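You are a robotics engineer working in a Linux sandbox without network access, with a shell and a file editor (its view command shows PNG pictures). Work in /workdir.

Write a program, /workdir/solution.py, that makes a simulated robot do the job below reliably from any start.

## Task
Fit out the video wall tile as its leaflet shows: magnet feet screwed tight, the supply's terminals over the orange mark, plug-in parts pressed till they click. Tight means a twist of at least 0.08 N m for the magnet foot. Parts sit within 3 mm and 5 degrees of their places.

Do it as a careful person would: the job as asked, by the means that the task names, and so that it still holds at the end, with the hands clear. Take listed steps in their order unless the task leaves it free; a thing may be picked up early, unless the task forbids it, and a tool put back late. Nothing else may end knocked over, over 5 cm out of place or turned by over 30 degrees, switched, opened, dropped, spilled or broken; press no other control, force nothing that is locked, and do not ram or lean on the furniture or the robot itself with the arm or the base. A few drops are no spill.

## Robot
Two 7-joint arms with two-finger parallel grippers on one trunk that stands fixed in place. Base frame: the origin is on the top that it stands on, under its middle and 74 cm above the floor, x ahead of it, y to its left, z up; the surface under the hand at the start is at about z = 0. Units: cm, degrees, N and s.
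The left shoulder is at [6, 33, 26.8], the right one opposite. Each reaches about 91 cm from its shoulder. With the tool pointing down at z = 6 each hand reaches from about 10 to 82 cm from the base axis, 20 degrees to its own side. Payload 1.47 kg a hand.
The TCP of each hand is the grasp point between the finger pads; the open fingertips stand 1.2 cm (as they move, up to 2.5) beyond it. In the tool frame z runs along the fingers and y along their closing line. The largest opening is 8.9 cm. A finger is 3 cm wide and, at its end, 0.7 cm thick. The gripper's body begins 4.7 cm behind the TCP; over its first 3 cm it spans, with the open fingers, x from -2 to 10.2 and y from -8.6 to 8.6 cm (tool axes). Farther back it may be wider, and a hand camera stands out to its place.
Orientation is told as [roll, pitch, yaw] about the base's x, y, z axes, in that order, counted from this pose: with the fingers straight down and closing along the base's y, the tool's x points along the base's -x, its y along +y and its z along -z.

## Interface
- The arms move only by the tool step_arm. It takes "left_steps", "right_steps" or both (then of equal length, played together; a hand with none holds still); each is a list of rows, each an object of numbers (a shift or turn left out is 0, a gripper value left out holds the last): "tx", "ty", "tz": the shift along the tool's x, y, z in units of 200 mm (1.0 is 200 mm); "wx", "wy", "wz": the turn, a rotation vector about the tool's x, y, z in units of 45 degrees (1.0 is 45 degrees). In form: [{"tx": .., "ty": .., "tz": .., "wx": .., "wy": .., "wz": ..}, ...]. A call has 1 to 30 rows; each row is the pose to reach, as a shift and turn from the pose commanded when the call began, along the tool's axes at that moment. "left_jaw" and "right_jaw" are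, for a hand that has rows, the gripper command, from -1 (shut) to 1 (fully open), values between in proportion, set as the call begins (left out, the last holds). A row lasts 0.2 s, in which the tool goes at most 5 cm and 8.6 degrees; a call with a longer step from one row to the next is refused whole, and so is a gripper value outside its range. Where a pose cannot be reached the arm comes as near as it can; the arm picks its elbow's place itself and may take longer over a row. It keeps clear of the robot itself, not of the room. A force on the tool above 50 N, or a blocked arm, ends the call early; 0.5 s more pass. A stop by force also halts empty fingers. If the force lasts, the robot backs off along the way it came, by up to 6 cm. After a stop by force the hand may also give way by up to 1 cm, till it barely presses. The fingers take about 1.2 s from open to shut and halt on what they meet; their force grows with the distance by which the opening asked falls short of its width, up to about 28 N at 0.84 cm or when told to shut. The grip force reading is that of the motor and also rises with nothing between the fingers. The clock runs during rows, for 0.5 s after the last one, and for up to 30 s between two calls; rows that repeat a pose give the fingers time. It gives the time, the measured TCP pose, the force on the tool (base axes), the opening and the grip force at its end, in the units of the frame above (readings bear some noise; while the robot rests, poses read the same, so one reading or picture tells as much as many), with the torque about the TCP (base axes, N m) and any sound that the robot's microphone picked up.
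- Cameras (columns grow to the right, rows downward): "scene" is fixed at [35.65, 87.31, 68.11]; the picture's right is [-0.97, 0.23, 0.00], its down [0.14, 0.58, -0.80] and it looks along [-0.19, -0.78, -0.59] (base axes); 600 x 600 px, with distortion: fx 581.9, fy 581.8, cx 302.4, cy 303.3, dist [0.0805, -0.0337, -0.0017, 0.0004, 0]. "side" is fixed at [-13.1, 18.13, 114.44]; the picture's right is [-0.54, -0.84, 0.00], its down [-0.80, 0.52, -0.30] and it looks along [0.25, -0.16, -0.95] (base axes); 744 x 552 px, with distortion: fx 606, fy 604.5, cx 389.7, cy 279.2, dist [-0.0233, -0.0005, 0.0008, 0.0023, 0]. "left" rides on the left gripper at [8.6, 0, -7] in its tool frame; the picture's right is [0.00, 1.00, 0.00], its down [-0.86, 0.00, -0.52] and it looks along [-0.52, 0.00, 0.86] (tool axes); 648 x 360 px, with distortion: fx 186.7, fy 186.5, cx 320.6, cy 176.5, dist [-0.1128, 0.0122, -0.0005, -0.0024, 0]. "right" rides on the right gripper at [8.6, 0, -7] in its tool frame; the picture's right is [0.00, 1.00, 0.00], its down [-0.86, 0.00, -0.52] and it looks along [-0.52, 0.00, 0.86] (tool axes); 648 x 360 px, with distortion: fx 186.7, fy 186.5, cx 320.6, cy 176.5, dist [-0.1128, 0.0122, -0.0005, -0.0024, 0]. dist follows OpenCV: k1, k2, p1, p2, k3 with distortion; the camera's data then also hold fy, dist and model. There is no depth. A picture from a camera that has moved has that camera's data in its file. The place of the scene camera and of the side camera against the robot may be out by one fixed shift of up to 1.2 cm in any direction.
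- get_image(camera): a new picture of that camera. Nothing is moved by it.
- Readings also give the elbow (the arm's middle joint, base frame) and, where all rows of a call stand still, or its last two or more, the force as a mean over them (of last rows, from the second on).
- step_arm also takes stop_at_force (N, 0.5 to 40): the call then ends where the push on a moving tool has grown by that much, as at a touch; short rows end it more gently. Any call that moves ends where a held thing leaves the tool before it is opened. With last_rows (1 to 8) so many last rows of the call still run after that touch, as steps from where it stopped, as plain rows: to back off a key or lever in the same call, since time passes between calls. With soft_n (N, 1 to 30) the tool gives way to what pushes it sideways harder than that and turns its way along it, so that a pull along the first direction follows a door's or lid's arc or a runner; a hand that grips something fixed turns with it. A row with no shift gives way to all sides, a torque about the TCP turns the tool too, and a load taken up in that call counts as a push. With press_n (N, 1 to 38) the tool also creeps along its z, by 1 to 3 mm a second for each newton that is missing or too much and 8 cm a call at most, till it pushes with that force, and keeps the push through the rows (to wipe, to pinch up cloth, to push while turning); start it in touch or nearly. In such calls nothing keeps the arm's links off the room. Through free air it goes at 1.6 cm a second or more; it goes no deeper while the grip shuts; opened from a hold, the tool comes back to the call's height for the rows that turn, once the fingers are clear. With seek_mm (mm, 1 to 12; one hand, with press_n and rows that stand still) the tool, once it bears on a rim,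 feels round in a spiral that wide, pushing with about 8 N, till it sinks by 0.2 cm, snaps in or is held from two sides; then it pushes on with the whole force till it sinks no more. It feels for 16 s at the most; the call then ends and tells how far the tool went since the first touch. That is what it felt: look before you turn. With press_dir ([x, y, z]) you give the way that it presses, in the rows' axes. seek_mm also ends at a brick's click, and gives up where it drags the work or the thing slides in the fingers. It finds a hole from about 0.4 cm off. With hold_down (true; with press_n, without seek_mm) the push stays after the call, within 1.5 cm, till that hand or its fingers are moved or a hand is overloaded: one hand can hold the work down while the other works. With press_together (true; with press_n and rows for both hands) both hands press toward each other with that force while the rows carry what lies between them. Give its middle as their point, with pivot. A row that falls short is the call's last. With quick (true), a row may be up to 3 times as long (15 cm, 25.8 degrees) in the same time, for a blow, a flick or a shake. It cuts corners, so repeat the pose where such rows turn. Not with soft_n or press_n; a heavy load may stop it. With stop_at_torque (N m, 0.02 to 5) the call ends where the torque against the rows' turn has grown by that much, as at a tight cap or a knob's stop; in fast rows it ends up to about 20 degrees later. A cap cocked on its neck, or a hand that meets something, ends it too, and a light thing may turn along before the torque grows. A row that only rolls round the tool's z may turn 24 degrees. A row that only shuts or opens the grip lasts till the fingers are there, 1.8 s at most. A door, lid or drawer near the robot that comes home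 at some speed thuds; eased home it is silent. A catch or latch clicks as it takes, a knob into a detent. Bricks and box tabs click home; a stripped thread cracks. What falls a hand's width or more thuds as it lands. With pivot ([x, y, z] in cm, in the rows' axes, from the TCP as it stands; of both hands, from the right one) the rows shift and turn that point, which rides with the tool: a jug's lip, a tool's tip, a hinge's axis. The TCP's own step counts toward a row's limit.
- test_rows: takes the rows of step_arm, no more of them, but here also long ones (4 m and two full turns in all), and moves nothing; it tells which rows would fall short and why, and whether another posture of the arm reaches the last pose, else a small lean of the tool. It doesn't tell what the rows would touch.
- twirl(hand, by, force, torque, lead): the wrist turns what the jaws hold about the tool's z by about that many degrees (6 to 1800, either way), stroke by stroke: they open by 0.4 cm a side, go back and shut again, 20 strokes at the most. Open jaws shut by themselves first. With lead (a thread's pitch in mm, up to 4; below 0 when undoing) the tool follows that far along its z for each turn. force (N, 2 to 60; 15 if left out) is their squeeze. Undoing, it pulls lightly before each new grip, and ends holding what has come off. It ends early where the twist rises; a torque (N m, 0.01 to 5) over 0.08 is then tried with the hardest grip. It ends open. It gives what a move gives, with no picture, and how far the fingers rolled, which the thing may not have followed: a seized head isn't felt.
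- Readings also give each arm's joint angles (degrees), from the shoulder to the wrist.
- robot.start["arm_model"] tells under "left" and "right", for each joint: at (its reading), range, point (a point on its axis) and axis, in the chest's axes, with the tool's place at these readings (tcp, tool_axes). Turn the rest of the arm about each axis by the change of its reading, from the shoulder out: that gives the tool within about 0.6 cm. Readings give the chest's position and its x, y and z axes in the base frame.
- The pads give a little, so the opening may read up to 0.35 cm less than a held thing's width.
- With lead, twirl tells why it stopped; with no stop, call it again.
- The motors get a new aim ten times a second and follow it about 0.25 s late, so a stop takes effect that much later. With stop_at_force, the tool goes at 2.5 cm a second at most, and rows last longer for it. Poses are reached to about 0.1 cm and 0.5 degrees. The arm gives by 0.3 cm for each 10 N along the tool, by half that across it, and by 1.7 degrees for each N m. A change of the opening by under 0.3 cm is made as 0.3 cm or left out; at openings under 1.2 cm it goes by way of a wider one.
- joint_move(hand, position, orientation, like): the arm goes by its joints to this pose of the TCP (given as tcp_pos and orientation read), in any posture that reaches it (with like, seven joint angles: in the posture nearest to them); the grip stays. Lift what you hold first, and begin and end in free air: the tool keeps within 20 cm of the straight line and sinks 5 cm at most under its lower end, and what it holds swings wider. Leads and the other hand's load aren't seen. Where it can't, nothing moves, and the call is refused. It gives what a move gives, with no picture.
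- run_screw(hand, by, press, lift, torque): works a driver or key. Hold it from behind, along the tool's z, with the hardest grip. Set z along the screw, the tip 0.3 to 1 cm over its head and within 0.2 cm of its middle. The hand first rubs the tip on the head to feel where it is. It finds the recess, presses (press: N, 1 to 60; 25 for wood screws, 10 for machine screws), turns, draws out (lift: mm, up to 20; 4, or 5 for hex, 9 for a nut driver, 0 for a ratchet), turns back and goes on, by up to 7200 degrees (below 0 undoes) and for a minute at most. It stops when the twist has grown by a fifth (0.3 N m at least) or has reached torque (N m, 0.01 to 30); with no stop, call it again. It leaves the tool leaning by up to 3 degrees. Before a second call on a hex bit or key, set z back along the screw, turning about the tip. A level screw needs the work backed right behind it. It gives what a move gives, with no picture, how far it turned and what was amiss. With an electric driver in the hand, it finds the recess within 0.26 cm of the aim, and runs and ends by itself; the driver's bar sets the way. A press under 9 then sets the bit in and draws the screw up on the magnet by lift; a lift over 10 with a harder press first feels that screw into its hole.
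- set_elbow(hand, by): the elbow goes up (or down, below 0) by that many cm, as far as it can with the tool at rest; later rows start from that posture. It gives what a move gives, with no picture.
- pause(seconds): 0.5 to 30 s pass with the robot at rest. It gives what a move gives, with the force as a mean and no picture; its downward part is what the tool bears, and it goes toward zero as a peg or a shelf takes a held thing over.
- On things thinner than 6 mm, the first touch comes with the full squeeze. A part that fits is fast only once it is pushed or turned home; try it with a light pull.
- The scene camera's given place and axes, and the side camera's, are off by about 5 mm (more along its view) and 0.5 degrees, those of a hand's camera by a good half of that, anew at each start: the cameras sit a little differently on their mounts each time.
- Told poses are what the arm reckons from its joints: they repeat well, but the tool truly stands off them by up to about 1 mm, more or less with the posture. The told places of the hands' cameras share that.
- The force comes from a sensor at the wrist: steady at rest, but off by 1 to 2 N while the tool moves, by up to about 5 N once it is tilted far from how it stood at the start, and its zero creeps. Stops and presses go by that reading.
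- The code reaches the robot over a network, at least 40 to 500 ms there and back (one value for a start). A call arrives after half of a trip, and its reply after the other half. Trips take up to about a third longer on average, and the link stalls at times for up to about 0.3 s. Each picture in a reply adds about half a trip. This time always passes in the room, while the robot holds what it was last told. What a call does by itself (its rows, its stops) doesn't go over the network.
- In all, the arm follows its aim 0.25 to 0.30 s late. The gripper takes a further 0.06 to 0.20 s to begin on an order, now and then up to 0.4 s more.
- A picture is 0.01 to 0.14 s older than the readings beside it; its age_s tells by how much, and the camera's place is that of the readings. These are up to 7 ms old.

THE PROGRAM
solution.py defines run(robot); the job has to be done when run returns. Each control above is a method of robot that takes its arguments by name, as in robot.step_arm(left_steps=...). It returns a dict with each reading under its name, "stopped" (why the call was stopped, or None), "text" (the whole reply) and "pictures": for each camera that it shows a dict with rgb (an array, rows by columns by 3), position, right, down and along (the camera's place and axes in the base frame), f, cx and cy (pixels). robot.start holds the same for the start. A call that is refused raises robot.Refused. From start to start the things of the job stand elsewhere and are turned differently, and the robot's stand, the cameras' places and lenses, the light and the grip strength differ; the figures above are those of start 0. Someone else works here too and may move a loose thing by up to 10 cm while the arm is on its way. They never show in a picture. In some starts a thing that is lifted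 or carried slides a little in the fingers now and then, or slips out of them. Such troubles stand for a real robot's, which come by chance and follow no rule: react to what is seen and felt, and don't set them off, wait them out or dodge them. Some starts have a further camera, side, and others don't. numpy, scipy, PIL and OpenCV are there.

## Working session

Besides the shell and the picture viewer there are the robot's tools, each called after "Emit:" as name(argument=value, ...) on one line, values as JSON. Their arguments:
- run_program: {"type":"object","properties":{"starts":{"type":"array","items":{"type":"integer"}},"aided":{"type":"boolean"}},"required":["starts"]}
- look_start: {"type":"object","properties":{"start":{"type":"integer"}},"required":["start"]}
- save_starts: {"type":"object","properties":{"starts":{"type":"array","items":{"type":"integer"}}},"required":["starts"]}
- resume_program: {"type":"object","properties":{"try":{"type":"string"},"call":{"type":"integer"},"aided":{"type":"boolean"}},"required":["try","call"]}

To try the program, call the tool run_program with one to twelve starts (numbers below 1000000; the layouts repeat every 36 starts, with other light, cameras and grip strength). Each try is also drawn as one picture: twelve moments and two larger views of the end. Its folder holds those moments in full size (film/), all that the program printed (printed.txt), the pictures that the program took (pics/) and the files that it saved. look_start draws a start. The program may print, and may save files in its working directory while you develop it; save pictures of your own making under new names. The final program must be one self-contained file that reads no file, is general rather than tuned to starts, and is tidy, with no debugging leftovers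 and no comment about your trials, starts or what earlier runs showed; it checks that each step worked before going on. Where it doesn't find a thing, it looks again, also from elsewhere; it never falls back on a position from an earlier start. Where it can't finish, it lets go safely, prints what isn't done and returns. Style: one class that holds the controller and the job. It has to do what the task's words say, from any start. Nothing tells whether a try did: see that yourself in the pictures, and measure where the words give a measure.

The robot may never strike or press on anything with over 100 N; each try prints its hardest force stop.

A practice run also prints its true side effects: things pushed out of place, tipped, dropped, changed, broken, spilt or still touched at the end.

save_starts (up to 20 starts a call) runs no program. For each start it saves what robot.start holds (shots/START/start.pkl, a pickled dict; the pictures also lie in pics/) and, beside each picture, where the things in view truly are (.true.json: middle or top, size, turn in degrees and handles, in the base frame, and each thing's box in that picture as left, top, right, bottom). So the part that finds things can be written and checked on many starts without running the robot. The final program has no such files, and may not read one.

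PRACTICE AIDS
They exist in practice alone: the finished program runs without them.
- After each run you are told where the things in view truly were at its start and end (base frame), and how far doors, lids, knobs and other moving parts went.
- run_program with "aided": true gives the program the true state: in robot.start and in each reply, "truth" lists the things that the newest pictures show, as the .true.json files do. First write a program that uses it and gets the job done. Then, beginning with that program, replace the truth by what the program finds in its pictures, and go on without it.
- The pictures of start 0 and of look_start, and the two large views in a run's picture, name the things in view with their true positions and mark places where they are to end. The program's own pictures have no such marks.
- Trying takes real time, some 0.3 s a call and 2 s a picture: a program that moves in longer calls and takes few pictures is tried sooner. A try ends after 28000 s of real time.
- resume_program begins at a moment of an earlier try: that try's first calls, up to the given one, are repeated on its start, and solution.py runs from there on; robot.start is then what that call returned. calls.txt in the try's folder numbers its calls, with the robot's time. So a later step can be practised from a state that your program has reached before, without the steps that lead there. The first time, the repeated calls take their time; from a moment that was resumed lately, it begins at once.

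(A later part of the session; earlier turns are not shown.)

```bash
cd /workdir && ls && wc -l src/*.py && cat src/a_head.py src/c_things.py src/e_class.py
```

```text
base.py
build.py
caps.py
core.py
crop.py
dev.py
ed.py
exp_common.py
fake.py
job.py
job2.py
kin.py
lay.py
lg.sh
mon.sh
mon.txt
mont.py
ov.py
p1.py
pics
plotlay.py
rect.py
reh.txt
runs
sb.sh
shots
show.py
solution.py
src
src_bak1
src_bak2
st.py
start0
t1.py
t10.py
t11.py
t12.py
t13.py
t14.py
t15.py
t16.py
t17.py
t18.py
t19.py
t2.py
t20.py
t21.py
t22.py
t3.py
t30.py
t4.py
t5.py
t6.py
t7.py
t8.py
t9.py
tab.py
tilefit.py
tr.py
v
vt.py
world.py
  127 src/a_head.py
  296 src/b_vision.py
  173 src/c_things.py
   26 src/e_class.py
  308 src/f_motion.py
   85 src/g_look.py
  142 src/h_find.py
  113 src/i_plan.py
  104 src/j_hand.py
  185 src/k_fit.py
  126 src/l_job.py
 1685 total
"""Fits out the video wall tile in the order of its leaflet.

Units are cm, degrees and N. Poses are 4 x 4 matrices in the robot's base frame.
"""
import itertools
from types import SimpleNamespace as Record

import cv2
import numpy as np
from scipy import ndimage
from scipy.sparse import csgraph
from scipy.spatial.transform import Rotation

HANDS = ("right", "left")
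OTHER = {"left": "right", "right": "left"}
OPEN = 8.88
DOWN = np.diag([-1.0, 1.0, -1.0])
# How much wider than a part the jaws open, as far as there is room.
PLAY = (1.5, 0.9, 0.36)

# Capsules of the right arm at zero joint angles, from its shoulder: link, two ends, radius.
LINKS = (
    (0, (0, 0, -26.5), (0, 0, -12), 6.1), (1, (0, 0, -8), (0, 0, 0), 4.8), (1, (0, 3, 0), (0, 5, 0), 4.8),
    (2, (0, 9, 0), (0, 9, 9), 4.6), (2, (0, 5, 11), (0, 0, 11), 4.6), (2, (0, 0, 15), (0, 0, 19), 4.6),
    (3, (2, 0, 23), (5.2, 0, 29.3), 4.5), (4, (5.2, -5, 29.3), (5.2, -9, 29.3), 4.5),
    (4, (2.5, -9, 33), (-2.5, -8, 39), 4.2), (4, (-2.5, -3, 39), (-2.5, 0, 40), 4.2),
    (5, (-2.5, 0, 44), (-2.5, 0, 49), 4.1), (5, (-2.5, -3, 53), (-2.5, -6.5, 59), 2.8),
    (5, (-2.5, -5, 63.5), (-2.5, 1.5, 63.5), 4.0), (6, (-6, 1, 63.5), (-10.1, 0, 63), 4.0),
    (6, (-10.1, 0, 66.5), (-10.1, 0, 70.5), 4.0))
# Spheres of the gripper's body and camera in the tool frame.
HAND_BODY = np.array(
    [(0, y, -7.2, 2.7) for y in (-2.8, 0, 2.8)] + [(0, y, z, 3.7) for y in (-1.8, 1.8) for z in (-11, -14)]
    + [(-4, 0, -10.8, 2.5), (9.2, 0, -8.2, 2.1), (6.6, 0, -10.8, 1.2), (0, 4.6, -17, 1.6), (0, -4.6, -17, 1.6)])
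# Spheres of the trunk, and of the plugs at the feet of the arms.
TRUNK = np.array([(0, 0, 2, 5.2), (0, 0, 6, 4.6), (5.2, 1.2, 9.5, 3), (5.2, -1.2, 9.5, 3), (-6, 0, 9, 4.2)]
                 + [(-0.19 * z + 2, 0, z, 2.8) for z in range(12, 92, 4)] + [(-2, y, 2, 3.6) for y in (-34, 32)])


def rot(axis, degrees):
    """Rotation matrix about 'x', 'y', 'z' or a vector."""
    vector = np.eye(3)["xyz".index(axis)] if isinstance(axis, str) else unit(axis)
    return Rotation.from_rotvec(vector * np.radians(degrees)).as_matrix()


def unit(vector):
    vector = np.asarray(vector, float)
    return vector / np.maximum(np.linalg.norm(vector, axis=-1, keepdims=True), 1e-12)


def pose(place=(0, 0, 0), turn=None):
    matrix = np.eye(4)
    matrix[:3, 3] = place
    if turn is not None:
        matrix[:3, :3] = turn
    return matrix


def flat(x, y, z, yaw):
    return pose((x, y, z), rot("z", yaw))


def axes(x, z):
    """Rotation matrix with the given x and z axes."""
    return np.column_stack([unit(x), np.cross(unit(z), unit(x)), unit(z)])


def inv(matrix):
    return pose(-matrix[:3, 3] @ matrix[:3, :3], matrix[:3, :3].T)


def carry(matrix, points):
    return np.asarray(points, float) @ matrix[:3, :3].T + matrix[:3, 3]


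def twist(step):
    """Pose from a shift and a rotation vector in radians."""
    return pose(step[:3], Rotation.from_rotvec(step[3:]).as_matrix())


def gap(first, second):
    """Distance and angle between two poses."""
    cosine = (np.trace(first[:3, :3].T @ second[:3, :3]) - 1) / 2
    return np.linalg.norm(first[:3, 3] - second[:3, 3]), np.degrees(np.arccos(np.clip(cosine, -1, 1)))


def heading(vector):
    return np.degrees(np.arctan2(vector[1], vector[0]))


def tip_depth(width):
    """How far the fingertips stand beyond the TCP at an opening."""
    return 2.54 - 0.0235 * (width - 1.5) ** 2


def finger_spheres(width):
    tip, inner = tip_depth(width), width / 2
    one = [(x, inner + 0.35, tip - 0.3, 0.36) for x in np.linspace(-1.2, 1.2, 6)]
    one += [(x, inner + 0.62, tip - z, 0.68) for x in (-0.95, 0, 0.95) for z in (1.35, 2.3, 3.3)]
    one += [(x, inner + 0.8, tip - 4.7, 0.95) for x in (-0.6, 0.6)]
    one += [(0, inner + 2.4, tip - 5.8, 1.2), (0, min(inner + 4.2, 7.6), tip - 7.4, 1.2)]
    return np.vstack([one, np.array(one) * (1, -1, 1, 1)])


def block(frame, low, high):
    """An obstacle: the box between two corners of a frame."""
    low, high = np.array(low, float), np.array(high, float)
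    return inv(frame @ pose((low + high) / 2)), np.abs(high - low) / 2


def box_distances(points, blocks):
    """Signed distance of each point to the nearest block."""
    flat_points = points.reshape(-1, 3)
    nearest = np.full(len(flat_points), 99.0)
    for to_box, half in blocks:
        beyond = np.abs(carry(to_box, flat_points)) - half
        inside = np.minimum(np.maximum(np.maximum(beyond[:, 0], beyond[:, 1]), beyond[:, 2]), 0)
        np.maximum(beyond, 0, out=beyond)
        np.minimum(nearest, np.sqrt(np.einsum("ij,ij->i", beyond, beyond)) + inside, out=nearest)
    return nearest.reshape(points.shape[:-1])


def sphere_gaps(centres, radii, others, other_radii):
    """Smallest gap between two sets of spheres, for each of n postures."""
    square = ((centres ** 2).sum(-1)[..., None] + (others ** 2).sum(-1)[..., None, :]
              - 2 * centres @ np.swapaxes(others, -1, -2))
    return (np.sqrt(np.maximum(square, 0)) - radii[:, None] - other_radii).min(axis=(-1, -2))



# ---------------------------------------------------------------------- the things of the job

def resting(body, turn=np.eye(3), period=360):
    """A way to rest on level ground, and how that looks from above. The look repeats after period degrees."""
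    corners = body.corners @ turn.T
    low, high = corners.min(0), corners.max(0)
    bulk = turn @ np.mean(max(body.boxes, key=lambda box: np.prod(box[1] - box[0])), axis=0)
    place = pose((*-bulk[:2], -low[2]), turn)
    length = np.linalg.norm((high - low)[:2])
    scale = int(np.clip(round(18 / length), 2, 4))
    return Record(body=body, pose=place, period=period, scale=scale, height=0.8 * (high - low)[2], kind=None,
                  picture=top_view(body, place, scale, 0.6), yaws=np.arange(0, period or 1, 10 if length > 9 else 15 if length > 4 else 30))


def grasps(use, width, tips, along=(0, 0, -1), closing=(0, 1, 0)):
    """Tool poses in a part's frame, with the camera to either side.

    The fingertips stand at one of the points tips, and the fingers point along a direction. use says what the
    grasp is good for: to fit the part, to give it to the other hand, or only to move it.
    """
    turn = axes(np.cross(closing, along), along)
    return [Record(use=use, width=width, cost=0.5 * ((rank + 1) // 2) ** 2,
                   pose=pose(tip, turn @ rot("z", flip)) @ pose((0, 0, -tip_depth(width))))
            for rank, tip in enumerate(np.reshape(tips, (-1, 3))) for flip in (0, 180)]


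def awkward(grasp):
    """Other forms of a grasp for tight places: with an end of the fingertips, and leaning about that end."""
    to_tips = pose((0, 0, tip_depth(grasp.width)))
    return [Record(use="move", width=grasp.width, cost=grasp.cost + extra,
                   pose=grasp.pose @ to_tips @ pose((-overlap * side, 0, 0)) @ pose(turn=rot("y", side * lean))
                   @ pose((1.5 * side, 0, 0)) @ inv(to_tips))
            for overlap, extra, leans in ((0.45, 0.5, (0, 12, 23, 34, 45)), (0.2, 4, (0, 12)))
            for side in (-1, 1) for lean in leans]


def kind(name, rests, seats=(), holds=(), rim=0.8, joint="plugged", fallen=()):
    """A kind of thing. The first rest is the one in which it is fitted; fallen ones are looked for after a fall.

    Seats are in the tile's frame and lie rim below the top of their sockets.
    """
    body, period = rests[0].body, rests[0].period
    low, high = body.corners.min(0), body.corners.max(0)
    half = (high - low) / 2
    radius = max(half[2], 0.9)
    spread = [np.linspace(-1, 1, int(np.ceil(side / radius))) * max(side - 0.7 * radius, 0) for side in half[:2]]
    made = Record(name=name, rests=rests, fallen=list(fallen), body=body, rim=rim, joint=joint,
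                  seats=[flat(*seat) for seat in seats],
                  grasps=list(holds) + [other for grasp in holds if grasp.use == "move" for other in awkward(grasp)],
                  turns=np.array([flat(0, 0, 0, yaw) for yaw in range(0, 360, period or 15)]),
                  balls=np.array([(x, y, half[2], 1.2 * radius) for x, y in itertools.product(*spread)]))
    for rest in rests + made.fallen:
        rest.kind = made
    return made


# Where a hand waits before it closes in on a part: on the table, and in the other hand.
HOVER = pose((0, 0, -6))
STAND_OFF = (pose((-4, 0, -6)), pose((0.5, 0, -2.5)))
# Spots round the tile, in its frame, from which the whole table is seen.
SPOTS = ((-25, -36), (-2, -36), (21, -36), (-25, -12), (-25, 12), (-25, 36), (-2, 36), (21, 36))
MOUNT = pose((8.6, 0, -7), axes((0, 1, 0), (-0.5175, 0, 0.8557)))
OPEN_PADS = shape(slab("black", 1.45, 0.375, -2.95, 1.06, both(0, 4.845)),
                  slab(None, 1.55, 0.4, -3.2, 0.5, both(0, 5.5)), slab(None, 1.7, 3.2, -7, -2.5, both(0, 7.7)))

# The tile's frame lies on the table under its middle; x runs from the power sockets to the pins' sockets.
TILE = shape(
    slab("grey", 12.2, 12.2, 0, 2.4),
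    slab("grey", 1, 1, 2.4, 3.4, mirrored(10.1, 10.1)), drum("black", 0.21, 3.4, 3.41, mirrored(10.1, 10.1)),
    slab("yellow", 0.92, 0.92, 2.4, 3.4, both(10.6, 5.2)), drum("black", 0.32, 3.4, 3.41, both(10.6, 5.2)),
    slab("grey", 1, 1, 2.4, 3.4, both(7, 4.4)), slab("black", 0.51, 0.51, 3.4, 3.41, both(6.97, 4.39)),
    slab("white", 2.12, 5.24, 2.98, 2.99, (1.4, 0)), slab("black", 1.61, 0.2, 2.99, 3, both(1.4, 4)),
    slab("grey", 1.8, 0.9, 2.4, 3.4, both(0, 10.15)), slab("black", 1.25, 0.51, 3.4, 3.41, both(0, 10.15)),
    slab("grey", 2.45, 0.2, 2.4, 3.6, both(1.4, 5.8)), slab("grey", 2.6, 0.15, 2.4, 3.4, both(-5.2, 7.25)),
    slab("grey", 0.15, 1.85, 2.4, 3.4, both(-2.8, 5.35) + both(-7.6, 5.35)),
    slab("orange", 1.93, 0.63, 2.4, 2.43, (-5.2, -6.1)), slab("blue", 1.52, 1.52, 2.4, 3.4, (-10.2, 4.6)),
    slab("white", 1.52, 1.52, 3.39, 3.4, (-10.2, -4.6)), drum("dark", 0.91, 3.4, 3.41, (-10.2, -4.6)),
    slab(None, 0.2, 12.5, 0, 3, mirrored(12.3, 0)), slab(None, 12.5, 0.2, 0, 3, mirrored(0, 12.3)),
    slab(None, 13.3, 13.3, 0, 0.8), spacing=0.4)
TILE_REST = resting(TILE)
FIXTURE = shape(slab("silver", 13.3, 13.3, 0, 0.8), slab("grey", 0.2, 12.5, 0, 3, mirrored(12.3, 0)),
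                slab("grey", 12.5, 0.2, 0, 3, mirrored(0, 12.3)), slab("silver", 0.45, 1.95, 0, 2.8, mirrored(13, 10.5)),
                slab("silver", 1.95, 0.45, 0, 2.8, mirrored(10.5, 13)), spacing=9)
# The leaflet leans away from the tile; its frame lies in the middle of its lower edge, with z up along its face.
LEAFLET = shape(slab("white", 0.15, 21, 0, 30.5, (0.15, 0)), spacing=1.0)
LEAFLET_STAND = shape(slab("silver", 9.6, 21, 0, 0.2, (9.7, 0)), spacing=9)
LEAFLET_LEAN = pose((0, 0, 0.1), rot("y", 30))
HOLDERS = (
    kind("magnet holder", [resting(shape(
        slab("white", 4.87, 8.08, 0, 1.3), drum("dark", 0.3, 1.3, 1.31, mirrored(2.7, 5.57) + mirrored(2.7, 0))), period=180)]),
    kind("lock holder", [resting(shape(
        slab("white", 5.85, 6.85, 0, 1.3), slab("grey", 1.25, 0.5, 1.3, 1.31, both(-2.58, 3.28)),
        slab("grey", 0.5, 0.5, 1.3, 1.31, both(3.56, 4.4))))]))

# A part's frame lies under its middle as it is fitted, with x along its length.
SIDE, OVER = rot("x", 90), rot("x", 180)
X, Y, Z = np.eye(3)
FOOT = shape(drum("dark", 0.2, 0, 0.7), drum("steel", 0.98, 0.7, 2.28), drum("silver", 0.98, 2.28, 2.29),
             drum("dark", 0.68, 2.29, 2.3))
LYING_FOOT = shape(drum("dark", 0.2, 0, 0.7), drum("silver", 0.98, 0.7, 2.29), drum("black", 0.68, 2.29, 2.3))
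BOARD = shape(slab("green", 5.4, 2.3, 0.6, 0.8), slab("dark", 3.3, 1.74, 0.8, 1.3),
              slab("black", 2.44, 0.17, 1.3, 1.31, both(0, 1.19)), slab("silver", 0.7, 1.74, 0.8, 1.7, mirrored(4.55, 0)),
              slab("gold", 0.15, 1.5, 0, 0.6, mirrored(4, 0)))
CARD = shape(slab("blue", 3.4, 1.8, 0.52, 0.7), slab("silver", 1.55, 1.5, 0.7, 1.53),
             slab("dark", 0.53, 0.66, 0.7, 0.8, mirrored(2.48, 0)), slab("gold", 2.3, 0.12, 0, 0.52, both(0, 1.19)))
COVER = shape(slab("yellow", 6.45, 2.9, 0, 3))
SUPPLY = shape(slab("steel", 7.02, 2.22, 0, 2.39), slab("white", 7.02, 2.22, 2.39, 2.4),
               slab("orange", 0.66, 1.98, 2.4, 2.9, (6.14, 0)))
INLET, OUTLET = (shape(drum(colour, 0.85, 0, 0.8), drum(colour, 1.3, 0.8, 2.78), drum("dark", 0.9, 2.78, 2.79),
                       drum(colour, 0.5, 2.79, 2.8)) for colour in ("blue", "white"))
LOCK = shape(slab("red", 2.65, 0.8, 0.8, 2.08), slab("silver", 1.22, 0.48, 0, 0.8))
PIN = shape(drum("gold", 0.27, 0, 0.8), drum("gold", 0.62, 0.8, 2.1), drum("gold", 0.62, 2.1, 2.9, taper=0.42))
HANDLE = shape(slab("orange", 5.05, 0.7, 2.85, 4.17), slab("orange", 0.62, 0.68, 0.8, 2.85, mirrored(4.43, 0)),
               slab("silver", 0.48, 0.48, 0, 0.8, mirrored(4.4, 0)))


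def along_length(height, *offsets):
    return [(x, 0, height) for x in dict.fromkeys([0] + [side * offset for offset in offsets for side in (1, -1)])]


def from_above(width, height, slide=0.0, *ends):
    """The grasps of an upright part: in its middle or a little to either side, and to move it, at its ends too."""
    return grasps("fit", width, along_length(height, slide)) + grasps("move", width, along_length(height, *ends))


def from_below(width, height, x=0.0, closing=Y):
    """The grasps of a part that lies upside down; they leave its top to the other hand."""
    return grasps("give", width, along_length(height, x)[-2:], Z, closing)


def plug(name, body, y):
    return kind(name, [resting(body, period=0)], [(-10.2, y, 2.6, 0)],
                from_above(2.6, 1.2) + from_below(1.7, 0.65) + grasps("give", 1.7, (0, -0.8, -0.85), -Y, X)
                + grasps("move", 2.6, (0, -0.9, 1.8), -Y, X), fallen=[resting(body, SIDE), resting(body, OVER, 0)])


# The parts in the leaflet's order.
PARTS = (
    kind("magnet foot", [resting(FOOT, period=0), resting(LYING_FOOT, SIDE)],
         [(*place, 2.7, 0) for place in mirrored(10.1, 10.1)],
         from_above(1.96, 1.1) + from_below(0.4, 0.58) + grasps("give", 1.96, (0, -0.7, -0.35), -Y, X)
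         + grasps("move", 1.96, (0, -0.7, 1.5), -Y, X) + grasps("move", 2.3, (0, -0.7, 1.15), -Y, Z)
         + grasps("move", 1.96, (0, 0, 1.9), Z), 0.7, "screwed", [resting(LYING_FOOT, OVER, 0)]),
    kind("hub board", [resting(BOARD, period=180)], [(1.4, 0, 2.47, 90)],
         from_above(4.6, 0.25, 1.5, 3.8) + grasps("move", 3.48, along_length(0.95, 4.55)[1:]) + from_below(4.6, 1.3, 3.6), 0.52, fallen=[resting(BOARD, OVER, 180)]),
    kind("receiving card", [resting(CARD, period=180)], [(1.4, 0, 3.25, 90)],
         from_above(3.0, 0.82) + grasps("move", 6.8, (0, 0, 0.2), -Z, X) + from_below(6.8, 1.2, closing=X)
         + grasps("move", 3.6, (0, 0, 1.2), Z), 0.53, fallen=[resting(CARD, OVER, 180)]),
    kind("hub cover", [resting(COVER, period=180)], [(1.4, 0, 2.4, 90)],
         from_above(5.8, 1.3, 1.5, 3.8) + from_below(5.8, 1.7, 3.8)
         + grasps("give", 3.0, [(x, 0, 1.5) for x in (-5.2, 5.2)], -Y, Z), 1.2, "laid",
         [resting(COVER, OVER, 180), resting(COVER, SIDE, 180)]),
    kind("power supply", [resting(SUPPLY)], [(-5.2, 0, 2.4, -90)],
         from_above(4.4, 1.2, 1.2, 3, 4.6) + from_below(4.4, 1.7, 3.5)
         + [grasp for side in (-Y, Y) for grasp in grasps("give", 2.4, [(x, 0, 1.2) for x in (-3.5, 3.5)], side, Z)],
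         1.0, "laid", [resting(SUPPLY, turn) for turn in (OVER, SIDE, SIDE.T)]),
    plug("power inlet", INLET, 4.6),
    plug("power outlet", OUTLET, -4.6),
    kind("side lock", [resting(LOCK, period=180), resting(LOCK, SIDE)], [(0, side * 10.15, 2.6, 0) for side in (-1, 1)],
         from_above(1.6, 1.0) + from_below(5.3, 1.7, closing=X)
         + grasps("give", 5.3, [(0, -0.55, 0.5), (0, -0.55, 1.4)], -Y, X) + grasps("move", 5.3, (0, -0.55, 1.4), -Y, X)
         + grasps("move", 2.08, (0, -0.55, 1.04), -Y, Z) + grasps("move", 1.6, (0, 0, 1.7), Z),
         fallen=[resting(LOCK, OVER, 180)]),
    kind("locating pin", [resting(PIN, period=0), resting(PIN, SIDE)], [(10.6, side * 5.2, 2.6, 0) for side in (-1, 1)],
         from_above(1.24, 1.0) + grasps("give", 0.54, (0, -0.42, -0.87), -Y, X)
         + grasps("move", 1.24, (0, -0.42, 1.45), -Y, X) + grasps("move", 2.9, (0, -0.42, 1.45), -Y, Z)),
    kind("carrying handle", [resting(HANDLE, period=180), resting(HANDLE, SIDE)], [(6.97, 0, 2.6, 90)],
         from_above(1.4, 2.7) + from_below(1.36, 2.4, 4.43)
         + grasps("give", 1.24, [(x, -0.48, 1.1) for x in (-4.43, 4.43)], -Y, X)
         + grasps("move", 1.32, [(x, -0.48, 3.51) for x in (0, -2, 2)], -Y, Z)
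         + grasps("move", 1.24, [(x, -0.48, 1.1) for x in (-4.43, 4.43)], -Y, X), fallen=[resting(HANDLE, OVER, 180)]))


class Setback(Exception):
    """A step did not work."""


class TileFitter:
    """Finds the tile and its parts with the hand cameras and fits them one after the other."""

    def __init__(self, robot):
        self.robot = robot
        self.state = robot.start
        self.random = np.random.default_rng(0)
        self.arms = {hand: self.read_arm(hand) for hand in HANDS}
        self.homes = {hand: self.home_postures(hand) for hand in HANDS}
        self.cameras = {hand: self.read_camera(hand) for hand in HANDS}
        self.held = dict.fromkeys(HANDS)
        self.failed = {hand: [] for hand in HANDS}
        self.tile = self.leaflet = None
        self.holders, self.loose, self.fitted = [], [], []
        self.upset, self.setbacks = [], 0
        self.sounds, self.unloaded = "", np.zeros(3)

    def log(self, *words):
        print(f"[{self.state['time']:.0f} s]", *words)
```

```bash
cd /workdir && cat src/f_motion.py src/g_look.py
```

```text
    # ------------------------------------------------------------------ kinematics

    def read_arm(self, hand):
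        """The arm's joint axes and spheres, turned back to zero joint angles."""
        model = self.state["arm_model"][hand]
        frame = pose(self.state["chest position"], np.array(self.state["chest axes"]).T)
        directions, points = [], []
        for axis, point, angle in zip(model["axis"], model["point"], model["at"]):
            directions.append(frame[:3, :3] @ unit(axis))
            points.append(carry(frame, point))
            frame = frame @ pose(point) @ pose(turn=rot(axis, -angle)) @ pose(-np.array(point))
        tool = frame @ pose(model["tcp"], Rotation.from_matrix(np.array(model["tool_axes"]).T).as_matrix())
        mirror = np.array([1, 1 if hand == "right" else -1, 1])
        balls = np.array([(*(points[0] + centre * mirror), radius, link) for link, first, last, radius in LINKS
                          for centre in np.linspace(first, last, 2 + int(np.linalg.norm(np.subtract(first, last)) / 6))])
        cross = np.array([np.cross(np.eye(3), axis) for axis in directions])
        return Record(axes=np.array(directions), points=np.array(points), tool=tool, cross=cross,
                      limits=np.array(model["range"]), balls=balls[:, :4], links=balls[:, 4].astype(int))

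    def link_frames(self, hand, joints):
        arm = self.arms[hand]
        angles = np.radians(np.atleast_2d(joints))[..., None, None]
        steps = np.zeros(angles.shape[:2] + (4, 4))
        steps[..., :3, :3] = np.eye(3) + np.sin(angles) * arm.cross + (1 - np.cos(angles)) * (arm.cross @ arm.cross)
        steps[..., :3, 3] = arm.points - (steps[..., :3, :3] @ arm.points[..., None])[..., 0]
        steps[..., 3, 3] = 1
        frames = np.tile(np.eye(4), (len(steps), 8, 1, 1))
        for joint in range(7):
            frames[:, joint + 1] = frames[:, joint] @ steps[:, joint]
        return frames

    def forward(self, hand, joints):
        return self.link_frames(hand, joints)[:, 7] @ self.arms[hand].tool

    def inverse(self, hand, goals, joints, swivel=1.0):
        """Joint angles for tool poses, from seeds; also tells which were reached within the joints' ranges."""
        arm = self.arms[hand]
        goals = np.broadcast_to(goals, (len(joints), 4, 4))
        joints, missed = np.array(joints, float), np.ones(len(joints))
        mobility = np.array([1, 1, swivel, 1, 1, 1, 1])
        busy = np.arange(len(joints))
        for _ in range(30):
            frames = self.link_frames(hand, joints[busy])
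            tool = frames[:, 7] @ arm.tool
            turn = goals[busy, :3, :3] @ tool[:, :3, :3].transpose(0, 2, 1)
            error = np.c_[(goals[busy, :3, 3] - tool[:, :3, 3]) / 30, Rotation.from_matrix(turn).as_rotvec()]
            missed[busy] = np.linalg.norm(error, axis=1)
            direction = (frames[:, :7, :3, :3] @ arm.axes[..., None])[..., 0]
            point = (frames[:, :7, :3, :3] @ arm.points[..., None])[..., 0] + frames[:, :7, :3, 3]
            lever = np.cross(direction, tool[:, None, :3, 3] - point) / 30
            jacobian = np.concatenate([lever, direction], 2) * mobility[:, None]
            error *= np.minimum(1, 0.6 / np.maximum(missed[busy], 1e-9))[:, None]
            square = jacobian.transpose(0, 2, 1) @ jacobian + 0.002 * np.eye(6)
            joints[busy] += np.degrees((jacobian @ np.linalg.solve(square, error[..., None]))[..., 0]) * mobility
            joints[busy, :6] = np.clip(joints[busy, :6], arm.limits[:6, 0] + 4, arm.limits[:6, 1] - 4)
            busy = busy[missed[busy] > 1e-3]
            if not len(busy):
                break
        joints[:, 6] = (joints[:, 6] + 180) % 360 - 180
        return joints, (missed < 3e-3) & (np.abs(joints[:, 6]) < arm.limits[6, 1] - 12)

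    def postures(self, hand, goals):
        """Elbow-up joint angles for tool poses, and which are in reach. Near the arm's own foot the wrist flips over."""
        arm, goals = self.arms[hand], np.reshape(goals, (-1, 4, 4))
        sense = np.sign(arm.axes[0, 2])

        def solve(seeds, targets):
            rolled = self.forward(hand, seeds)[:, :3, :3].transpose(0, 2, 1) @ targets[:, :3, :3]
            seeds[:, 6] = sense * heading((rolled[:, 0, 0] + rolled[:, 1, 1], rolled[:, 1, 0] - rolled[:, 0, 1]))
            found, reached = self.inverse(hand, targets, seeds, 0.12)
            return found, np.where(reached, self.strain(found), np.inf)

        wrist = goals[:, :3, 3] - 24.7 * goals[:, :3, 2] - arm.points[0]
        bearing, reach, still = sense * heading(wrist.T), np.hypot(wrist[:, 0], wrist[:, 1]), np.zeros(len(goals))
        joints, strain = solve(np.c_[bearing, np.interp(reach, (20, 70), (-45, 50)), still,
                                     np.interp(reach, (20, 70), (165, 60)), still, still + 65, still], goals)
        for swivel in (50, 70, 92):
            near = np.flatnonzero((reach < 26) & (strain > 2))
            if len(near):
                seeds = np.tile([1.1 * swivel, -20, -swivel, 158, 145, -33, 0], (len(near), 1))
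                seeds[:, 0] += bearing[near]
                flipped, other = solve(seeds, goals[near])
                better = other < strain[near]
                joints[near[better]], strain[near[better]] = flipped[better], other[better]
        return joints, np.isfinite(strain)

    def home_postures(self, hand):
        """Where an arm waits: high and out to its own side, or turned to the back to leave all the room."""
        arm = self.arms[hand]
        homes = self.postures(hand, [pose(arm.points[0] + (reach, 0, 12), rot("z", 180) @ DOWN) for reach in (34, 42)])[0]
        homes[:, 0] = np.sign(arm.axes[0, 2] * arm.points[0, 1]) * np.array([60, 157])
        return homes

    def strain(self, joints):
        """How awkward postures are: near a joint's end, stretched out, or with a straight or flipped wrist."""
        joints = np.abs(np.atleast_2d(joints))
        return (np.maximum(joints[:, 6] - 125, 0) / 35 + np.maximum(joints[:, 3] - 160, 0) / 10
                + np.maximum(55 - joints[:, 3], 0) / 20 + np.maximum(30 - joints[:, 5], 0) / 15
                + joints[:, 2] / 90 + np.clip(joints[:, 4] - 90, 0, 40) / 40 + np.maximum(joints[:, 4] - 150, 0) / 15)

    def failures_near(self, hand, joints):
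        """For each posture, how often a step has failed in one like it."""
        return sum(np.abs(joints - failed).max(-1) < 9 for failed in self.failed[hand])

    # ------------------------------------------------------------------ clearance

    def hand_spheres(self, hand, width=None):
        """Spheres in the tool frame of the gripper at an opening, or else of it as it is and of what it holds."""
        balls = [finger_spheres(self.width(hand) if width is None else width), HAND_BODY + (0, 0, 0, 0.4)]
        part = self.held[hand] if width is None else None
        if part is not None:
            own = part.kind.balls
            balls.append(np.c_[carry(part.in_hand, own[:, :3]), own[:, 3]])
        return np.vstack(balls)

    def arm_spheres(self, hand, joints, width=None):
        """Centres, radii and link numbers of all spheres of an arm; the hand counts as link 7."""
        arm, own = self.arms[hand], self.hand_spheres(hand, width)
        points = np.vstack([arm.balls[:, :3], carry(arm.tool, own[:, :3])])
        links = np.r_[arm.links, [7] * len(own)]
        frames = self.link_frames(hand, joints)[:, links]
        centres = (frames[..., :3, :3] @ points[..., None])[..., 0] + frames[..., :3, 3]
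        return centres, np.r_[arm.balls[:, 3], own[:, 3]], links

    def arm_clearance(self, hand, joints, other, width=None):
        """Gap between an arm and the other one."""
        centres, radii, links = self.arm_spheres(hand, joints, width)
        return sphere_gaps(centres[:, links >= 2], radii[links >= 2], *self.arm_spheres(OTHER[hand], other)[:2])

    def robot_clearance(self, hand, joints, width=None, other=None):
        """Gap between an arm and itself, the trunk and the other arm (at its present or at given joint angles)."""
        centres, radii, links = self.arm_spheres(hand, joints, width)
        moving, outer, inner = links >= 2, links >= 5, links <= 2
        return np.minimum.reduce([
            self.arm_clearance(hand, joints, self.joints(OTHER[hand]) if other is None else other, width),
            sphere_gaps(centres[:, moving], radii[moving], TRUNK[:, :3], TRUNK[:, 3]),
            sphere_gaps(centres[:, outer], radii[outer], centres[:, inner], radii[inner])])

    def best_clearance(self, hand, joints, width):
        """Gap between an arm and the robot once the other arm has made way."""
        return self.robot_clearance(hand, joints, width, self.homes[OTHER[hand]][1])

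    def room_clearance(self, hand, joints, blocks, width=None):
        centres, radii, links = self.arm_spheres(hand, joints, width)
        moving = links >= 3
        return (box_distances(centres[:, moving], blocks) - (radii + (links < 7))[moving]).min(axis=1)

    def clearance(self, hand, joints, blocks, width=None, other=None):
        return np.minimum(self.room_clearance(hand, joints, blocks, width),
                          self.robot_clearance(hand, joints, width, other))

    def room(self):
        """The wall behind the leaflet, the leaflet and the neighbour's work."""
        if self.tile is None:
            return [block(np.eye(4), (42, -200, 0), (200, 200, 27)), block(np.eye(4), (62, -200, 0), (200, 200, 200))]
        return [block(self.tile, (36.3, -200, 0), (200, 200, 200)),
                block(self.leaflet @ LEAFLET_LEAN, (-0.2, -21.3, 0), (1, 21.3, 30.8)),
                block(self.leaflet, (10, -17, 0), (20, 17, 17)), block(self.tile, (-10.9, 45.8, 0), (0, 57, 1.2)),
                block(self.tile, (-8, 49.5, 0), (8.5, 57, 3.5)), block(self.tile, (-25, 57.5, 0), (40, 200, 13)),
                block(self.tile, (14, 57.5, 0), (40, 200, 27))]

    def obstacles(self):
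        """What a travelling arm keeps away from."""
        blocks = self.room() + [block(np.eye(4), (-200, -200, -50), (200, 200, 3))]
        return blocks + ([] if self.tile is None else [block(self.tile, (-13.5, -13.5, 0), (13.5, 13.5, 5.5))])

    # ------------------------------------------------------------------ moving

    def joints(self, hand):
        return np.array(self.state[hand + "_joint angles"], float)

    def tool(self, hand):
        turn = Rotation.from_euler("xyz", self.state[hand + "_orientation"], degrees=True).as_matrix()
        return pose(self.state[hand + "_tcp_pos"], turn @ DOWN)

    def width(self, hand):
        return float(self.state[hand + "_width"])

    def force(self, hand):
        return np.array(self.state[hand + "_wrist_force"], float)

    def call(self, name, **arguments):
        self.state = getattr(self.robot, name)(**arguments)
        self.sounds += str(self.state.get("heard", ""))
        for hand, part in self.held.items():
            if part and (self.width(hand) < 0.6 * part.width - 0.1
                         or f"({hand} hand): the held thing left" in (self.state["stopped"] or "")):
                self.held[hand] = None
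                self.lose(part, self.tool(hand)[:3, 3])
                raise Setback("it slipped out of the fingers")
        return self.state

    def rows(self, hand, goal, speed, turn_speed=7.5):
        """Rows of a straight move from the measured pose; speeds are per row."""
        step = inv(self.tool(hand)) @ goal
        shift, turn = step[:3, 3], Rotation.from_matrix(step[:3, :3]).as_rotvec(degrees=True)
        count = int(np.clip(np.ceil(max(np.linalg.norm(shift) / speed, np.linalg.norm(turn) / turn_speed)), 1, 28))
        values = np.r_[shift / 20, turn / 45]
        return [dict(zip(("tx", "ty", "tz", "wx", "wy", "wz"), map(float, values * row / count)))
                for row in range(1, count + 1)]

    def glide(self, hand, goal, speed=3.0, opening=None, **options):
        """A straight move; tells whether the tool arrived."""
        options[hand + "_steps"] = self.rows(hand, goal, speed)
        if opening is not None:
            options[hand + "_jaw"] = float(np.clip(2 * opening / OPEN - 1, -1, 1))
        stopped = self.call("step_arm", **options)["stopped"]
        distance, angle = gap(self.tool(hand), goal)
        return not stopped and distance < 0.3 and angle < 2

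    def can_glide(self, hand, *goals):
        steps = [self.rows(hand, goal, np.inf, np.inf)[-1] for goal in goals]
        return "fall short" not in self.robot.test_rows(**{hand + "_steps": steps})["text"]

    def set_jaws(self, hand, opening):
        self.call("step_arm", **{hand + "_steps": [{}], hand + "_jaw": float(np.clip(2 * opening / OPEN - 1, -1, 1))})

    def route(self, hand, goal, spread):
        """Postures to pass through on straight lines in joint space, or None."""
        start, blocks = self.joints(hand), self.obstacles()
        ends = self.clearance(hand, np.array([start, goal]), blocks)

        def clear(first, second):
            line = np.linspace(first, second, 3 + int(np.abs((second - first) * (1, 1, .5, .7, .4, .4, .2)).max() / 2.5))
            line = line[1:-1]
            tools = self.forward(hand, np.vstack([line, start, goal]))
            away = [np.linalg.norm(tools[:-2, :3, 3] - end[:3, 3], axis=1) for end in tools[-2:]]
            need = np.minimum.reduce([np.full(len(line), 2.2), ends[0] - 0.5 + 0.15 * away[0],
                                      ends[1] - 0.5 + 0.15 * away[1]])
            return (all((self.clearance(hand, line[first_row::4], blocks) >= need[first_row::4]).all()
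                        for first_row in range(min(4, len(line)))) and (tools[:-2, 2, 2] < 0.3).all())

        if clear(start, goal):
            return [goal]
        raised = [pose((0, 0, up)) @ tool for tool in self.forward(hand, np.array([start, goal])) for up in (6, 14)]
        lifted, reached = self.inverse(hand, np.array(raised), np.repeat([start, goal], 2, axis=0))
        share = self.random.uniform(-0.15, 1.15, (300 * spread, 1))
        extra = start + share * (goal - start) + self.random.normal(size=(len(share), 7)) * (22, 18, 6, 18, 12, 16, 50) * spread
        limits = self.arms[hand].limits
        nodes = np.vstack([lifted[reached], self.homes[hand], np.clip(extra, limits[:, 0] + 12, limits[:, 1] - 8)])
        nodes = nodes[self.clearance(hand, nodes, blocks) > 2.2][:60 * spread]
        nodes = np.vstack([start, goal, nodes])
        length = np.linalg.norm((nodes[:, None] - nodes) * (1, 1, 1, 1, .6, .6, .3), axis=2) + 25
        if self.held[hand]:
            length += 6 * np.maximum(self.forward(hand, nodes)[:, 2, 3] - 15, 0)
        checked = set()
        for _ in range(400 * spread):
            cost, before = csgraph.dijkstra(length, indices=0, return_predecessors=True)
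            if cost[1] > 1e4:
                break
            path = [1]
            while path[-1]:
                path.append(before[path[-1]])
            for leg in zip(path[1:], path):
                if leg not in checked and not clear(*nodes[list(leg)]):
                    length[leg] = length[leg[::-1]] = 1e5
                    break
                checked.add(leg)
            else:
                return list(nodes[path[-2::-1]])
        return None

    def hop(self, hand, first, second, goal=None):
        """Goes by the joints: in halves where the tool would swing wide, and in short stretches with a part in hand.

        A short stretch that the robot refuses is tried as a straight move.
        """
        line, span = self.forward(hand, np.linspace(first, second, 9)), np.abs(second - first).max()
        places, halfway, goal = line[:, :3, 3], (first + second) / 2, line[-1] if goal is None else goal
        swing = np.linalg.norm(places - np.linspace(places[0], places[-1], 9), axis=1).max()
        long = np.linalg.norm(places[-1] - places[0]) > 14 or span > 70
        if swing < 12 and places[:, 2].min() > places[[0, -1], 2].min() - 3 and not (long and self.held[hand]):
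            angles = Rotation.from_matrix(goal[:3, :3] @ DOWN).as_euler("xyz", degrees=True)
            try:
                reply = self.call("joint_move", hand=hand, position=goal[:3, 3].tolist(), orientation=angles.tolist(),
                                  like=second.tolist())
                return not reply["stopped"] and gap(self.tool(hand), goal)[0] < 1
            except self.robot.Refused:
                self.note("refused", hand, goal[:3, 3], second, span)
                if span < 20:
                    return self.can_glide(hand, goal) and self.glide(hand, goal, 2)
        return self.hop(hand, first, halfway) and self.hop(hand, halfway, second, goal)

    def travel(self, hand, joints, goal=None):
        """Takes an arm to a posture through free air; tells whether it got there."""
        path = self.route(hand, joints, 1) or self.route(hand, joints, 2)
        if path and all(self.hop(hand, self.joints(hand), node, goal if node is path[-1] else None) for node in path):
            return True
        self.note("no travel", hand, bool(path), joints)
        self.failed[hand].append(joints)
        return False

    def waits_at(self, hand):
        """The home posture that an arm is in, if any."""
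        return [home for home in self.homes[hand] if np.abs(self.joints(hand) - home).max() < 14]

    def send_home(self, hand, home):
        return np.abs(self.joints(hand) - home).max() < 14 or self.travel(hand, home)

    def go(self, hand, joints, goal=None):
        """Travels once the other arm has made way; if that one is shut in, this one makes way first."""
        other = OTHER[hand]
        lower = self.inverse(hand, self.forward(hand, joints) @ inv(HOVER), [joints])[0]
        homes = self.waits_at(other) + list(self.homes[other])
        home = max(homes, key=lambda home: min(self.arm_clearance(hand, np.vstack([joints, lower]), home).min(), 5))
        return ((self.send_home(other, home) or self.send_home(hand, self.homes[hand][0]) and self.send_home(other, home))
                and self.travel(hand, joints, goal))


    # ------------------------------------------------------------------ looking

    def read_camera(self, hand):
        picture = self.robot.get_image(camera=hand)["pictures"][hand]
        optics = dict(focal=np.array([picture["f"], picture["fy"]]), centre=np.array([picture["cx"], picture["cy"]]),
                      lens=picture["dist"], size=np.array(picture["rgb"].shape[1::-1]))
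        return Record(optics=optics, mount=MOUNT, gain=np.ones(3), frames=[], table=[])

    def viewpoint(self, hand, joints, other, tool=None):
        """A hand camera's place and what hides things from it, with the arms in the given postures."""
        tool, width = (self.forward(hand, joints)[0], OPEN) if tool is None else (tool, self.width(hand))
        own, own_radii, links = self.arm_spheres(hand, joints, OPEN)
        far, far_radii, far_links = self.arm_spheres(OTHER[hand], other, OPEN)
        beyond_fingers = (far_links < 7) | (far_radii > 2.2)
        balls = np.vstack([np.c_[own[0], own_radii][links < 6], np.c_[far[0], far_radii][beyond_fingers], TRUNK])
        screens = [(gripper_shape(width), tool),
                   (gripper_shape(self.width(OTHER[hand])), self.forward(OTHER[hand], other)[0])]
        if self.leaflet is not None:
            screens.append((LEAFLET, self.leaflet @ LEAFLET_LEAN))
        return Record(hand=hand, tool=tool, camera=tool @ self.cameras[hand].mount, screens=screens, balls=balls,
                      **self.cameras[hand].optics)

    def take_picture(self, hand):
        self.call("pause", seconds=0.5)
        return self.robot.get_image(camera=hand)["pictures"][hand]["rgb"]

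    def see(self, hand):
        rgb = cv2.GaussianBlur(np.float32(self.take_picture(hand)), (0, 0), 0.5)
        if self.width(hand) > OPEN - 0.05 and len(self.cameras[hand].frames) < 8:
            self.calibrate(hand, rgb)
        view = self.viewpoint(hand, self.joints(hand), self.joints(OTHER[hand]), self.tool(hand))
        view.tones = self.develop(hand, rgb)
        return view

    def develop(self, hand, rgb):
        """A picture's tones, exposed so that the table has its usual brightness."""
        rgb = rgb * np.float32(self.cameras[hand].gain)
        some = rgb[10:290:4, 80:570:4].reshape(-1, 3)
        table = some[is_table(tone(some))]
        return tone(rgb * (sum(PALETTE["table"]) / np.percentile(table.sum(1), 60) if len(table) > 400 else 1))

    def calibrate(self, hand, rgb):
        """Takes a camera's colour balance from the table and its seat on the hand from the open fingers."""
        camera = self.cameras[hand]
        camera.frames.append(rgb)
        middle = rgb[20:190:3, 150:500:3].reshape(-1, 3)
        camera.table += list(middle[is_table(tone(middle))])
        if len(camera.table) > 200:
            camera.gain = PALETTE["table"] / np.median(camera.table, axis=0)
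        view = self.viewpoint(hand, self.joints(hand), self.joints(OTHER[hand]), np.eye(4))
        view.camera, view.screens, view.balls = MOUNT, [], np.zeros((0, 4))
        view.tones = tone(np.mean(camera.frames, axis=0) * camera.gain)
        pads, support = align(OPEN_PADS, np.eye(4), [view], (0.3, 0.3, 0.3, 0, 0, 0),
                              reaches=(12, 8, 5, 3, 2, 1.5))
        if support > 0.7:
            camera.mount = inv(pads) @ MOUNT

    def look_at(self, point, distance, hands=HANDS, unlike=()):
        """A picture of a point from as steeply above as can be; with unlike, from another side than those views."""
        point, options = np.array(point, float), []
        back = pose(-carry(MOUNT, distance * unit((0, -0.36, 1))))
        tools = np.array([pose(point, rot("z", yaw) @ rot("x", roll) @ rot("y", -lean) @ DOWN) @ back
                          for yaw in range(0, 360, 30)
                          for lean, roll in ((-8, 0), (10, 0), (28, 0), (-28, 0), (0, 25), (0, -25))])
        sights = unit((tools @ MOUNT)[:, :3, 3] - point)
        slant = np.degrees(np.arccos(sights[:, 2])) / 15
        for view in unlike:
            apart = np.degrees(np.arccos(np.clip(sights @ unit(view.camera[:3, 3] - point), -1, 1)))
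            slant += np.maximum(35 - apart, 0) / 5
        for hand in hands:
            joints, reached = self.postures(hand, tools)
            room = np.minimum(self.room_clearance(hand, joints, self.obstacles(), OPEN),
                              self.best_clearance(hand, joints, OPEN))
            cost = slant + self.strain(joints) + np.abs(joints - self.joints(hand)).max(1) / 150
            cost += 4 * self.failures_near(hand, joints) + np.maximum(3 - room, 0)
            cost += (not self.waits_at(OTHER[hand])) + (self.arm_clearance(hand, joints, self.homes[OTHER[hand]][0]) < 6)
            options += [(cost[index], hand, joints[index]) for index in np.flatnonzero(reached & (room > 1.5))]
        around = point + [(0, 0, 0), (1.5, 0, 0), (-1.5, 0, 0), (0, 1.5, 0), (0, -1.5, 0)]
        for _, hand, joints in sorted(options, key=lambda option: option[0])[:25]:
            if visible(self.viewpoint(hand, joints, self.homes[OTHER[hand]][1]), around).all() and self.go(hand, joints):
                if self.width(hand) < OPEN - 0.05:
                    self.set_jaws(hand, OPEN)
                return self.see(hand)
        return None
```

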